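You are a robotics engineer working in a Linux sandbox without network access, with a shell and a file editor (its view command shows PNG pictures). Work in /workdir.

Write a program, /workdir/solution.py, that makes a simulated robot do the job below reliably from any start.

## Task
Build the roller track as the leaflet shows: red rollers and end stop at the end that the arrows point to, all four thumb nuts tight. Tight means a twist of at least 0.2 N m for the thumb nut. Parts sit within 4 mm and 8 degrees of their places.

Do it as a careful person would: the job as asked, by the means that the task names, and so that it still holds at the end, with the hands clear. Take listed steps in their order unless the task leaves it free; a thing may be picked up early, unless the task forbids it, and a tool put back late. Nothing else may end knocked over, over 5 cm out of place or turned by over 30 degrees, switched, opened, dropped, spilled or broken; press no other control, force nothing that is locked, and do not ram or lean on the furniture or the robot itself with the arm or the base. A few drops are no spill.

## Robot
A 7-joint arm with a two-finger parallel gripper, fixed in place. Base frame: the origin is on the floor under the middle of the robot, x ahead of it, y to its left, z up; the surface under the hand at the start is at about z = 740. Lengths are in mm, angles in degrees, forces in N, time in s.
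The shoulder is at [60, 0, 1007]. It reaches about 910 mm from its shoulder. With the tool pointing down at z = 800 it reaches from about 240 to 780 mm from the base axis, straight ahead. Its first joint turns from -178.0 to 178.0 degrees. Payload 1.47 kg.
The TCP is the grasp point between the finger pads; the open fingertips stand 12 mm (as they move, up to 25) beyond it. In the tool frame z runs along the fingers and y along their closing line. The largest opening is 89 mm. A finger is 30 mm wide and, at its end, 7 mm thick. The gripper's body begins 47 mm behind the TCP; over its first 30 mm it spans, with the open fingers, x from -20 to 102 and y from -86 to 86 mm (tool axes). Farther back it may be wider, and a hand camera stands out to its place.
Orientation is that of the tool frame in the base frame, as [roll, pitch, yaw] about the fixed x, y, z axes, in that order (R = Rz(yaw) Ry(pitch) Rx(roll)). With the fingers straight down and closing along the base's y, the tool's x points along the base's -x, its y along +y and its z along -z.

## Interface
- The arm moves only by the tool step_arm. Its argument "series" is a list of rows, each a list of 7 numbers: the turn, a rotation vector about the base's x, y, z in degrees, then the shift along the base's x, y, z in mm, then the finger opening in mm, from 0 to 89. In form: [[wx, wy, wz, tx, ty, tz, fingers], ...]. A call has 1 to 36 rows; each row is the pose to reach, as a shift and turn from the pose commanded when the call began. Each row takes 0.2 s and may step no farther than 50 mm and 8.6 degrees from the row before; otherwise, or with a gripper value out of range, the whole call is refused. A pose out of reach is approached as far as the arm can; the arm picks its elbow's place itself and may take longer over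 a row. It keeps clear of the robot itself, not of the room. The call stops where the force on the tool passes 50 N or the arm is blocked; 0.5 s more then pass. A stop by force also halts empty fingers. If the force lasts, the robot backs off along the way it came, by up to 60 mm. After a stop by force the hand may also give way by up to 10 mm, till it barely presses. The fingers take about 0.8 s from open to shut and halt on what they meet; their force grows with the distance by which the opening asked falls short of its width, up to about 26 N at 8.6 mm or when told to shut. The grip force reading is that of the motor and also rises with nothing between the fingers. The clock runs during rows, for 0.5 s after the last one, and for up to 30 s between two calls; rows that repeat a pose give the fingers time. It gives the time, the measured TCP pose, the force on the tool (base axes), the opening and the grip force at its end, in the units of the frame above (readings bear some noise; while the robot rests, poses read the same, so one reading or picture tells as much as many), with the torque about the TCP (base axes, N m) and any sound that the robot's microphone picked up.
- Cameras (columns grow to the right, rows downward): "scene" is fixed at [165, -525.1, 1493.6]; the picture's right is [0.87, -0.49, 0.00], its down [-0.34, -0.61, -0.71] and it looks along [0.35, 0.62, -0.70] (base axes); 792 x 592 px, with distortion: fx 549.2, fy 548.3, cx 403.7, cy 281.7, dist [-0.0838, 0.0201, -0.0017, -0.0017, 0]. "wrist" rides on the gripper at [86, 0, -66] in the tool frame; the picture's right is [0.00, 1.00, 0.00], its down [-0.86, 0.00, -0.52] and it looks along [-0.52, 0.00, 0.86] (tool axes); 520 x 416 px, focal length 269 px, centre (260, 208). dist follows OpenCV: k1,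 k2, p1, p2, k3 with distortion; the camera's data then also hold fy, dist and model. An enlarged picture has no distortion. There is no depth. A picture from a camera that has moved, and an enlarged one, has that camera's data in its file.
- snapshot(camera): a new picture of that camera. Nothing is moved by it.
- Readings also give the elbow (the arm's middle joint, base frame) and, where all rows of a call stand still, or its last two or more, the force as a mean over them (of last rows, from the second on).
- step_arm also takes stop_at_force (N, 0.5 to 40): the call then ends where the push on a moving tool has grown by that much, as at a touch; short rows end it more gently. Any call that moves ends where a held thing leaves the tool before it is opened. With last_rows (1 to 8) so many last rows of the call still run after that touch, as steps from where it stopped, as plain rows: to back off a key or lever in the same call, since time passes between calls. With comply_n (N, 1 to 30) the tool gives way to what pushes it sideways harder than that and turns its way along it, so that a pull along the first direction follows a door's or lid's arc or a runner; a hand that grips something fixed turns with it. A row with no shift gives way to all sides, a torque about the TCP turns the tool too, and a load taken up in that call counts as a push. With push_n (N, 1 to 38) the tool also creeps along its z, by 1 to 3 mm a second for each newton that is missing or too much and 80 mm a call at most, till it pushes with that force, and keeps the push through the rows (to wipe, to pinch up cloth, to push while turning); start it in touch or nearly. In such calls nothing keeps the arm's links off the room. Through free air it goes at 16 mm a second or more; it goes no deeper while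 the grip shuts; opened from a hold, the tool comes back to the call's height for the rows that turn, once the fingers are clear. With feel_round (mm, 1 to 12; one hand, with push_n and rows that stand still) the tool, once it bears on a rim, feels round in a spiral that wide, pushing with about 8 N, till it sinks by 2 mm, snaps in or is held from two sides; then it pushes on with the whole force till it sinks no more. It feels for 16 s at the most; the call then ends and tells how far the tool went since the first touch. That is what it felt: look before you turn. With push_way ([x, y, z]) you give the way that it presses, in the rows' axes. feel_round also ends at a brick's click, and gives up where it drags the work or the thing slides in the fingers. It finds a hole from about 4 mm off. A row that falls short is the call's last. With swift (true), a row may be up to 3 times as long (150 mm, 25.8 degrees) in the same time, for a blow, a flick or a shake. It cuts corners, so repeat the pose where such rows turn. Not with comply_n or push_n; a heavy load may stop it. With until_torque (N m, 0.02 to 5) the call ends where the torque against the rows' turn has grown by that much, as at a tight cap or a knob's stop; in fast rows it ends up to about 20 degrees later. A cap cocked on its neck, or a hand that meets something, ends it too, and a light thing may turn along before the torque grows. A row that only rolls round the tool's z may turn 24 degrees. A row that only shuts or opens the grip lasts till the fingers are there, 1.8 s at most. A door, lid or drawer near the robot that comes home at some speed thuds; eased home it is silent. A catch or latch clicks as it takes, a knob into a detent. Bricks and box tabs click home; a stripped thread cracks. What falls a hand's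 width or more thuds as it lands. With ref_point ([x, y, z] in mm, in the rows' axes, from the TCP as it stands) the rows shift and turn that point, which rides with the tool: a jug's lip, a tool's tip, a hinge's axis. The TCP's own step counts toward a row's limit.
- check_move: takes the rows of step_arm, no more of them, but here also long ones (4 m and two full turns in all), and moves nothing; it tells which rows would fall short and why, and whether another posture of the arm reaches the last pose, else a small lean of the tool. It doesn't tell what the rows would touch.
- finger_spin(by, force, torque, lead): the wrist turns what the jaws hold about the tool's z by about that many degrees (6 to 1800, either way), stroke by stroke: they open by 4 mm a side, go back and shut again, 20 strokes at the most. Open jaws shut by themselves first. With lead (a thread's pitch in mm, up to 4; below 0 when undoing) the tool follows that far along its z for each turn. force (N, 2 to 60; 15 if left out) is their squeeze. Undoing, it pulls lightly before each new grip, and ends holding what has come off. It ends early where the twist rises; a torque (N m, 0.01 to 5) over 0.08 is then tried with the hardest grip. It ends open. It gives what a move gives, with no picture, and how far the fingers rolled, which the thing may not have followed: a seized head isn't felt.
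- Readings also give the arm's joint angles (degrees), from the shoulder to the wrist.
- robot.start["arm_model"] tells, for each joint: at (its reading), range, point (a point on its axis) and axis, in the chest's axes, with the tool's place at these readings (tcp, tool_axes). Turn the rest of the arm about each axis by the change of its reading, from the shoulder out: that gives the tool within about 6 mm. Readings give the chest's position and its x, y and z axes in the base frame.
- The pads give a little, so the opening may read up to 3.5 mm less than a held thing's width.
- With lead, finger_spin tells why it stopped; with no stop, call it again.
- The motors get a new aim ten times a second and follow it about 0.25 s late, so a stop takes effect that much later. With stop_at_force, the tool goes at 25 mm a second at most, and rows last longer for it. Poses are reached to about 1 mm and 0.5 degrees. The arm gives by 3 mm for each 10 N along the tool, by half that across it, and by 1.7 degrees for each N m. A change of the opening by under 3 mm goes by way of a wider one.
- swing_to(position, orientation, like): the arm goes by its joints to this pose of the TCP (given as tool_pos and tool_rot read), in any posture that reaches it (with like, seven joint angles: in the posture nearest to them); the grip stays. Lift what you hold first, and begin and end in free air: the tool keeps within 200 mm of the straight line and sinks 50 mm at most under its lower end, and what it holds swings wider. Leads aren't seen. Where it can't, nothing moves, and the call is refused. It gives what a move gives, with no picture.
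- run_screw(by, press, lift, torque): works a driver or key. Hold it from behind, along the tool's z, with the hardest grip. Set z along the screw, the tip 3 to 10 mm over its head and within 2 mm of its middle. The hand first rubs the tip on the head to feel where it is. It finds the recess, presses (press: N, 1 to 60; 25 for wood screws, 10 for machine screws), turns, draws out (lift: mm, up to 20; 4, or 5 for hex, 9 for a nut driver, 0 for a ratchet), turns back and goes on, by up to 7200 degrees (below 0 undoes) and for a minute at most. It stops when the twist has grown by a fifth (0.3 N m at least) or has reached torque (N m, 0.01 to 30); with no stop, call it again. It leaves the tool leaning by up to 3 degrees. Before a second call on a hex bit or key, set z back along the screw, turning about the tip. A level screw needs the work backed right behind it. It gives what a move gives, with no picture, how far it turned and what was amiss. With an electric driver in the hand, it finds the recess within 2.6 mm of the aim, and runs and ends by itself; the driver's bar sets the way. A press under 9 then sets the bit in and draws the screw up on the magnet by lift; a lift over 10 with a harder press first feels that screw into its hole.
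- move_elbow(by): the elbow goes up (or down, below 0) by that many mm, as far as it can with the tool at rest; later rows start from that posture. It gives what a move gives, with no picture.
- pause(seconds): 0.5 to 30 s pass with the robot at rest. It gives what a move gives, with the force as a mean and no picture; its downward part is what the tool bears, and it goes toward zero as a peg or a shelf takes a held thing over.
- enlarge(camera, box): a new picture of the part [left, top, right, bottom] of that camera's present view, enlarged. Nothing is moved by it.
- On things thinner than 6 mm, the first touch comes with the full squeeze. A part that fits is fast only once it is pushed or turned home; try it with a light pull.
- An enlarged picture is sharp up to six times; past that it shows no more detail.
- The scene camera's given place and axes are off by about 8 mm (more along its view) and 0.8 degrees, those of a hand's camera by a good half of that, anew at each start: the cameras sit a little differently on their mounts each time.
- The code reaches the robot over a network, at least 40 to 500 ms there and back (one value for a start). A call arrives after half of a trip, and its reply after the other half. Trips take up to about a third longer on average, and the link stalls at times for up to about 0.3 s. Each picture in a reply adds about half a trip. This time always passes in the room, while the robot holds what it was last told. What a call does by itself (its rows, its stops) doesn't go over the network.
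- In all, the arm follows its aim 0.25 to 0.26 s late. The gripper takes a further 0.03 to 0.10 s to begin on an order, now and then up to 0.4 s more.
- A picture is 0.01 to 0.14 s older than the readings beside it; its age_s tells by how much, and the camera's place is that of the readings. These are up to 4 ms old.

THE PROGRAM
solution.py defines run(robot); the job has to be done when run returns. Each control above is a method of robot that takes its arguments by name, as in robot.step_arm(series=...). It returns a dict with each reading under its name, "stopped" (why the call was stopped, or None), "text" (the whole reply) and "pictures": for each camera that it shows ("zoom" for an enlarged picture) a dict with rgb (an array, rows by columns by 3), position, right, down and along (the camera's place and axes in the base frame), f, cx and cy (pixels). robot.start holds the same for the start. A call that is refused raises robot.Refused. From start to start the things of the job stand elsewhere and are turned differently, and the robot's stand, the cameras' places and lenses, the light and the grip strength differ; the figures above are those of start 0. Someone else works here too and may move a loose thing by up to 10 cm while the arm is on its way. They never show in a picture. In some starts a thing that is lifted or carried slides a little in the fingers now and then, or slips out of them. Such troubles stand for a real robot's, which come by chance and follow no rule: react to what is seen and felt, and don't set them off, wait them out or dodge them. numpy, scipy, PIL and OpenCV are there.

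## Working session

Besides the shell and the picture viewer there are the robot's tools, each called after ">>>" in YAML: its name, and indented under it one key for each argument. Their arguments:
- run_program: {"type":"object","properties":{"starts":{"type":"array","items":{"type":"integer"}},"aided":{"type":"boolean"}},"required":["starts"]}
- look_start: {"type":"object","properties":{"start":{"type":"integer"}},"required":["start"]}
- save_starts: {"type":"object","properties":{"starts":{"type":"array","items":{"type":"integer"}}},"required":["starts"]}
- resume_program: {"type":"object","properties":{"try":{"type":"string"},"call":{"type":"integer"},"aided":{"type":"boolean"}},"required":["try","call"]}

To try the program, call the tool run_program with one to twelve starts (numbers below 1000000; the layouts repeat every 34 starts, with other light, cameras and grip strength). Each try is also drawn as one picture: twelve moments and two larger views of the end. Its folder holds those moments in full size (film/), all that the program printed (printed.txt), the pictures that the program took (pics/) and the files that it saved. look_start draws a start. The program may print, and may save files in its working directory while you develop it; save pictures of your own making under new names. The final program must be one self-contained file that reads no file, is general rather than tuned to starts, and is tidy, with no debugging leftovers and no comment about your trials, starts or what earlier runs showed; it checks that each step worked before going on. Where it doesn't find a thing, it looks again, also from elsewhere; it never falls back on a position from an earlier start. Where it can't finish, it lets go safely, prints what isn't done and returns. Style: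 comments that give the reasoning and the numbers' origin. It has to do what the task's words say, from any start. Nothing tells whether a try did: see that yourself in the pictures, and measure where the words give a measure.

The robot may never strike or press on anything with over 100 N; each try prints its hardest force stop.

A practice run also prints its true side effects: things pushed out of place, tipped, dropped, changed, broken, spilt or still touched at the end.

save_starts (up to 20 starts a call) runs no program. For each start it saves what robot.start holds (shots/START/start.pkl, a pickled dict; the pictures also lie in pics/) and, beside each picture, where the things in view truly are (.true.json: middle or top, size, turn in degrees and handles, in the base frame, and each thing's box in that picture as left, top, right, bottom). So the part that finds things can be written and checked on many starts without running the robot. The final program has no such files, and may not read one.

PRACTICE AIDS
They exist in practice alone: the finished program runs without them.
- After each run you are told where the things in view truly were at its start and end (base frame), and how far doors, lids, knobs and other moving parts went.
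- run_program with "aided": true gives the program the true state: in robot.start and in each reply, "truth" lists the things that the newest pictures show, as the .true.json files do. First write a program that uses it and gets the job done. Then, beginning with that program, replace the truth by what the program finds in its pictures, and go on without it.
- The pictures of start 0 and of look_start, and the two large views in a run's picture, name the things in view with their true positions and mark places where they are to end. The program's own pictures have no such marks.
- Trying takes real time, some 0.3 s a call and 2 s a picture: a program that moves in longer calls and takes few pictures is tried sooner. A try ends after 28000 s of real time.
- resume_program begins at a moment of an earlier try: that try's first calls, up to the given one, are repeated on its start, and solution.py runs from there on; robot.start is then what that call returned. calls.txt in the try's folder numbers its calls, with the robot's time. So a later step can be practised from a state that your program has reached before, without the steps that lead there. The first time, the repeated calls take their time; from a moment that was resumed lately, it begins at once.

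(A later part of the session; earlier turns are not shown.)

View /tmp/z.png

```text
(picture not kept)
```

```bash
cd /workdir; sed -n 1,224p src/p3_vision.py
```

```text
# Colours as ranges of (brightness, log red/green, log green/blue), all relative to the table top,
# which takes out the light and the camera's cast.
COLOURS = {
    "grey": [((0.5, 1.3), (-0.2, 0.02), (-0.35, -0.11))],
    "black": [((0.0, 0.58), (-0.2, 0.02), (-0.35, -0.04))],
    "blue": [((0.2, 1.5), (-1.5, -0.28), (-1.2, -0.35))],
    "red": [((0.2, 1.3), (0.5, 2.0), (-0.2, 0.2))],
    "orange": [((0.35, 1.5), (0.3, 0.85), (0.22, 1.0))],
    "yellow": [((0.4, 1.7), (-0.05, 0.28), (0.4, 2.0))],
    "brass": [((0.25, 2.5), (-0.08, 0.35), (0.25, 2.0)), ((1.35, 2.5), (-0.12, 0.2), (-0.22, 0.25))],
    "white": [((1.05, 2.5), (-0.15, 0.03), (-0.3, -0.08))],
    "pale": [((0.4, 2.5), (-0.15, 0.06), (-0.32, -0.07))],
    "steel": [((0.62, 2.5), (-0.15, 0.1), (-0.3, -0.08))],
    "table": [((0.5, 1.3), (-0.07, 0.07), (-0.09, 0.13))],
    "paper": [((1.0, 2.5), (-0.15, 0.03), (-0.3, -0.05))],
}


# A part that lies any way up also shows its shaded faces.
SHADED = {"white": "pale", "steel": "pale", "grey": "pale"}
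MOUNT_SPREAD = np.array([4, 4, 5, 0.5, 0.5, 0.5])


class View:
    """One picture of the hand camera, with the mount's error taken out."""

    def __init__(self, picture, opening, eyes):
        self.eyes = eyes
        self.rgb = cv2.GaussianBlur(picture["rgb"].astype(np.float32), (0, 0), 0.7)
        self.size = np.array(self.rgb.shape[1::-1])
        self.f, self.centre = picture["f"], np.array([picture["cx"], picture["cy"]]) - 0.5
        self.given = np.eye(4)
        self.given[:3, :3] = Rotation.from_matrix(np.c_[picture["right"], picture["down"], picture["along"]]).as_matrix()
        self.given[:3, 3] = picture["position"]
        self.tool = self.given @ inv(MOUNT)
        self.opening = opening
        self.cache = {}

    @property
    def camera(self):
        return self.given @ self.eyes.mount_error

    def project(self, points):
        local = apply(inv(self.camera), points)
        return local[..., :2] / local[..., 2:].clip(1) * self.f + self.centre

    def sample(self, image, pixels, how=cv2.INTER_LINEAR):
        # OpenCV takes the places as a picture of limited width.
        count = pixels.size // 2
        rows = np.zeros((count // 512 + 1, 512, 2), np.float32)
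        rows.reshape(-1, 2)[:count] = pixels.reshape(-1, 2)
        values = cv2.remap(image, rows, None, how).reshape(-1, *image.shape[2:])
        return values[:count].reshape(pixels.shape[:-1] + image.shape[2:])

    def free(self):
        """1 where the picture shows the room, 0 at its border and on the fingers."""
        margin = 1.0 if self.eyes.calibrated else 7.0
        if ("free", margin) not in self.cache:
            mask = np.zeros(self.rgb.shape[:2], np.uint8)
            mask[4:-4, 4:-4] = 1
            for low, high in hand_boxes(self.opening):
                corners = self.project(apply(self.tool, grid(*zip(low - margin, high + margin))))
                cv2.fillConvexPoly(mask, cv2.convexHull(corners.astype(np.int32)), 0)
            self.cache["free", margin] = mask
        return self.cache["free", margin]

    def shows(self, points, others=()):
        """Which of these points are in sight, given other (shape, pose) things in the way."""
        pixels = self.project(points)
        seen = self.sample(self.free(), pixels, cv2.INTER_NEAREST) > 0
        for shape, pose in others:
            corners = self.project(apply(pose, grid(*zip(shape.low - 1, shape.high + 1))))
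            behind = seen & (pixels > corners.min(0)).all(1) & (pixels < corners.max(0)).all(1)
            if behind.any():
                back = inv(pose)
                seen[behind] = ~shape.hides(apply(back, points[behind]), apply(back, self.camera[:3, 3]), 1.0)
        return seen

    def coloured(self, colour):
        """+1 where the picture has this colour, -1 where not, 0 where nothing is seen."""
        if "tones" not in self.cache:
            ratio = (self.rgb + 8) / (self.eyes.table_colour + 8)
            logs = np.log(ratio)
            self.cache["tones"] = ratio.mean(2), logs[..., 0] - logs[..., 1], logs[..., 1] - logs[..., 2]
        if colour not in self.cache:
            hit = np.any([np.all([(tone > low) & (tone < high) for tone, (low, high) in zip(self.cache["tones"], ranges)], 0)
                          for ranges in COLOURS[colour]], 0)
            self.cache[colour] = np.where(hit, 1, -1).astype(np.float32)
        return self.cache[colour] * self.free()

    def unexplained(self, colour, things):
        """As coloured, but 0 also where one of these known things accounts for the colour."""
        votes = self.coloured(SHADED.get(colour, colour))
        for shape, pose in things:
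            outline = np.zeros(votes.shape, np.uint8)
            for piece in shape.pieces:
                if (apply(inv(self.camera) @ pose, piece)[:, 2] > 10).all():
                    cv2.fillConvexPoly(outline, cv2.convexHull(self.project(apply(pose, piece)).round().astype(np.int32)), 1)
            # Known things are placed to about 2 mm.
            margin = int(2 * self.f / np.linalg.norm(self.camera[:3, 3] - pose[:3, 3])) + 2
            outline = cv2.dilate(outline, np.ones((2 * margin + 1,) * 2))
            votes[(outline > 0) & (votes > 0) & (self.coloured(SHADED.get(shape.colour, shape.colour)) > 0)] = 0
        return votes

    def on_level(self, pixel, z):
        """Where a pixel's ray meets a level plane."""
        ray = self.camera[:3, :3] @ np.r_[(pixel - self.centre) / self.f, 1]
        return self.camera[:3, 3] + ray * (z - self.camera[2, 3]) / ray[2]

    def grain(self, blur):
        """Edge direction as a doubled angle, of length near 1 on any clear edge, dark or bright."""
        blur = max(0.6, round(blur * 2) / 2)
        if blur not in self.cache:
            smooth = cv2.GaussianBlur(self.rgb, (0, 0), blur)
            level = smooth.mean(2, keepdims=True) + 25
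            gy, gx = (g / level for g in np.gradient(smooth, axis=(0, 1)))
            xx, yy, xy = (gx * gx).sum(2), (gy * gy).sum(2), (gx * gy).sum(2)
            faint = (0.07 / np.hypot(blur, 1)) ** 2
            self.cache[blur] = (np.dstack([xx - yy, 2 * xy]) / (xx + yy + faint)[..., None]).astype(np.float32)
        return self.cache[blur]

    def edge_offsets(self, pixels, normals, reach):
        """Distance along each normal to the clearest near edge, and whether there is one."""
        steps = np.arange(-int(reach) - 3, int(reach) + 4)
        along = normals[:, ::-1] * (-1, 1)
        across = steps[None, :, None] * normals[:, None]
        profile = np.mean([self.sample(self.rgb, (pixels + side * along)[:, None] + across, cv2.INTER_CUBIC)
                           for side in (-1, 0, 1)], 0)
        slope = np.linalg.norm(profile[:, 2:] - profile[:, :-2], axis=2)
        contrast = (slope / (profile[:, 1:-1].mean(2) + 25))[:, 1:-1]
        peak = (slope[:, 1:-1] >= slope[:, 2:]) & (slope[:, 1:-1] > slope[:, :-2]) & (contrast > 0.05)
        score = peak * contrast.clip(max=0.5) ** 0.7 * np.exp(-0.5 * (steps[2:-2] / (0.6 * reach)) ** 2)
        rows, best = np.arange(len(pixels)), score.argmax(1)
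        before, at, after = (slope[rows, best + i] for i in range(3))
        return steps[best + 2] + 0.5 * (before - after) / np.minimum(before - 2 * at + after, -1e-6), score[rows, best] > 0


class Trace:
    """The edges of one shape that one view can see."""

    def __init__(self, view, shape, pose, others=(), offset=np.eye(4)):
        self.view = view
        eye = apply(inv(pose @ offset), view.camera[:3, 3])
        points = shape.contour(eye)
        keep = view.shows(apply(pose @ offset, points), others)
        if shape is not LEAFLET:
            keep &= ~shape.hides(points, eye, -0.3)
        self.points, self.tangents = apply(offset, points[keep]), shape.edges[keep, 3:6] @ offset[:3, :3].T

    def linear(self, pose):
        """Pixels, edge normals, pixels per mm, and how the pixels move with the part and the camera."""
        into = inv(self.view.camera) @ pose
        local = apply(into, self.points)
        depth = local[:, 2:].clip(1)
        scale = self.view.f / depth
        by_local = np.zeros((len(local), 2, 3))
        by_local[:, 0, 0] = by_local[:, 1, 1] = 1
        by_local[:, :, 2] = -local[:, :2] / depth
        by_local *= scale[..., None]
        by_shift = by_local @ into[:3, :3]
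        by_part = np.concatenate([by_shift, np.radians(np.cross(self.points[:, None], by_shift))], 2)
        by_camera = -np.concatenate([by_local, np.radians(np.cross(local[:, None], by_local))], 2)
        tangents = np.einsum("nij,nj->ni", by_shift, self.tangents)
        normals = tangents[:, ::-1] * (-1, 1) / (np.linalg.norm(tangents, axis=1, keepdims=True) + 1e-9)
        return local[:, :2] * scale + self.view.centre, normals, np.median(scale), by_part, by_camera

    def agreement(self, pose, moves, blur_mm):
        """Summed agreement of model and picture edges for each small move of the part."""
        pixels, normals, scale, by_part, _ = self.linear(pose)
        grain = self.view.sample(self.view.grain(blur_mm * scale), pixels + np.einsum("nij,mj->mni", by_part, moves))
        return grain[..., 0] @ (normals[:, 0] ** 2 - normals[:, 1] ** 2) + grain[..., 1] @ (2 * normals.prod(1))


def traces_of(views, shape, pose, others):
    """The traces of a shape, or of a rigid group given as a list of (shape, offset)."""
    group = shape if isinstance(shape, list) else [(shape, np.eye(4))]
    traces = []
    for i, (member, offset) in enumerate(group):
        rest = list(others) + [(other, pose @ place) for j, (other, place) in enumerate(group) if j != i]
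        traces += [Trace(view, member, pose, rest, offset) for view in views]
    return [trace for trace in traces if len(trace.points) >= 8]


def moved(pose, move):
    return pose @ frame(move[:3], move[3:])


def search(views, shape, pose, spans, others=(), step=1.5):
    """The best pose on a grid of shifts (mm) and turns (degrees) about the part's own axes."""
    traces = traces_of(views, shape, pose, others)
    if not traces:
        return pose
    turn_step = np.degrees(1.3 * step / max(np.abs(t.points).max() for t in traces))
    axes = [np.linspace(-span, span, 2 * int(np.ceil(span / size)) + 1)
            for span, size in zip(spans, [step] * 3 + [turn_step] * 3)]
    moves = np.stack(np.meshgrid(*axes), -1).reshape(-1, 6)
    score = np.concatenate([sum(t.agreement(pose, some, 0.5 * step) for t in traces)
                            for some in np.array_split(moves, len(moves) // 2000 + 1)])
    return moved(pose, moves[score.argmax()])


def refine(views, shape, pose, freedom, others=(), reaches=(2.5, 1.5, 1.0, 0.7), mount_freedom=0.0):
    """Robust least squares of model edges on picture edges.

    Freedom is how far each of the part's six moves may be expected to go; mount_freedom the same
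    for the camera on its mount. Reaches are the distances in mm within which edges are sought.
    """
    spread = np.maximum(np.r_[freedom, np.broadcast_to(mount_freedom, 6)], 1e-4)
    total = np.zeros(12)
    eyes = views[0].eyes
    for reach in reaches:
        rows, gaps, widths = [], [], []
        for trace in traces_of(views, shape, pose, others):
            pixels, normals, scale, by_part, by_camera = trace.linear(pose)
            width = max(reach * scale, 2.0)
            offsets, found = trace.view.edge_offsets(pixels, normals, width)
            # An edge is placed to about 0.4 pixels, and the model is true to about 0.2 mm.
            noise = np.hypot(0.4, 0.2 * scale)
            rows.append(np.einsum("ni,nij->nj", normals, np.concatenate([by_part, by_camera], 2))[found] / noise)
            gaps.append(offsets[found] / noise)
            widths.append(np.full(found.sum(), 0.4 * width / noise))
        if not rows:
            break
        rows, gaps, widths = np.vstack(rows), np.concatenate(gaps), np.concatenate(widths)
```

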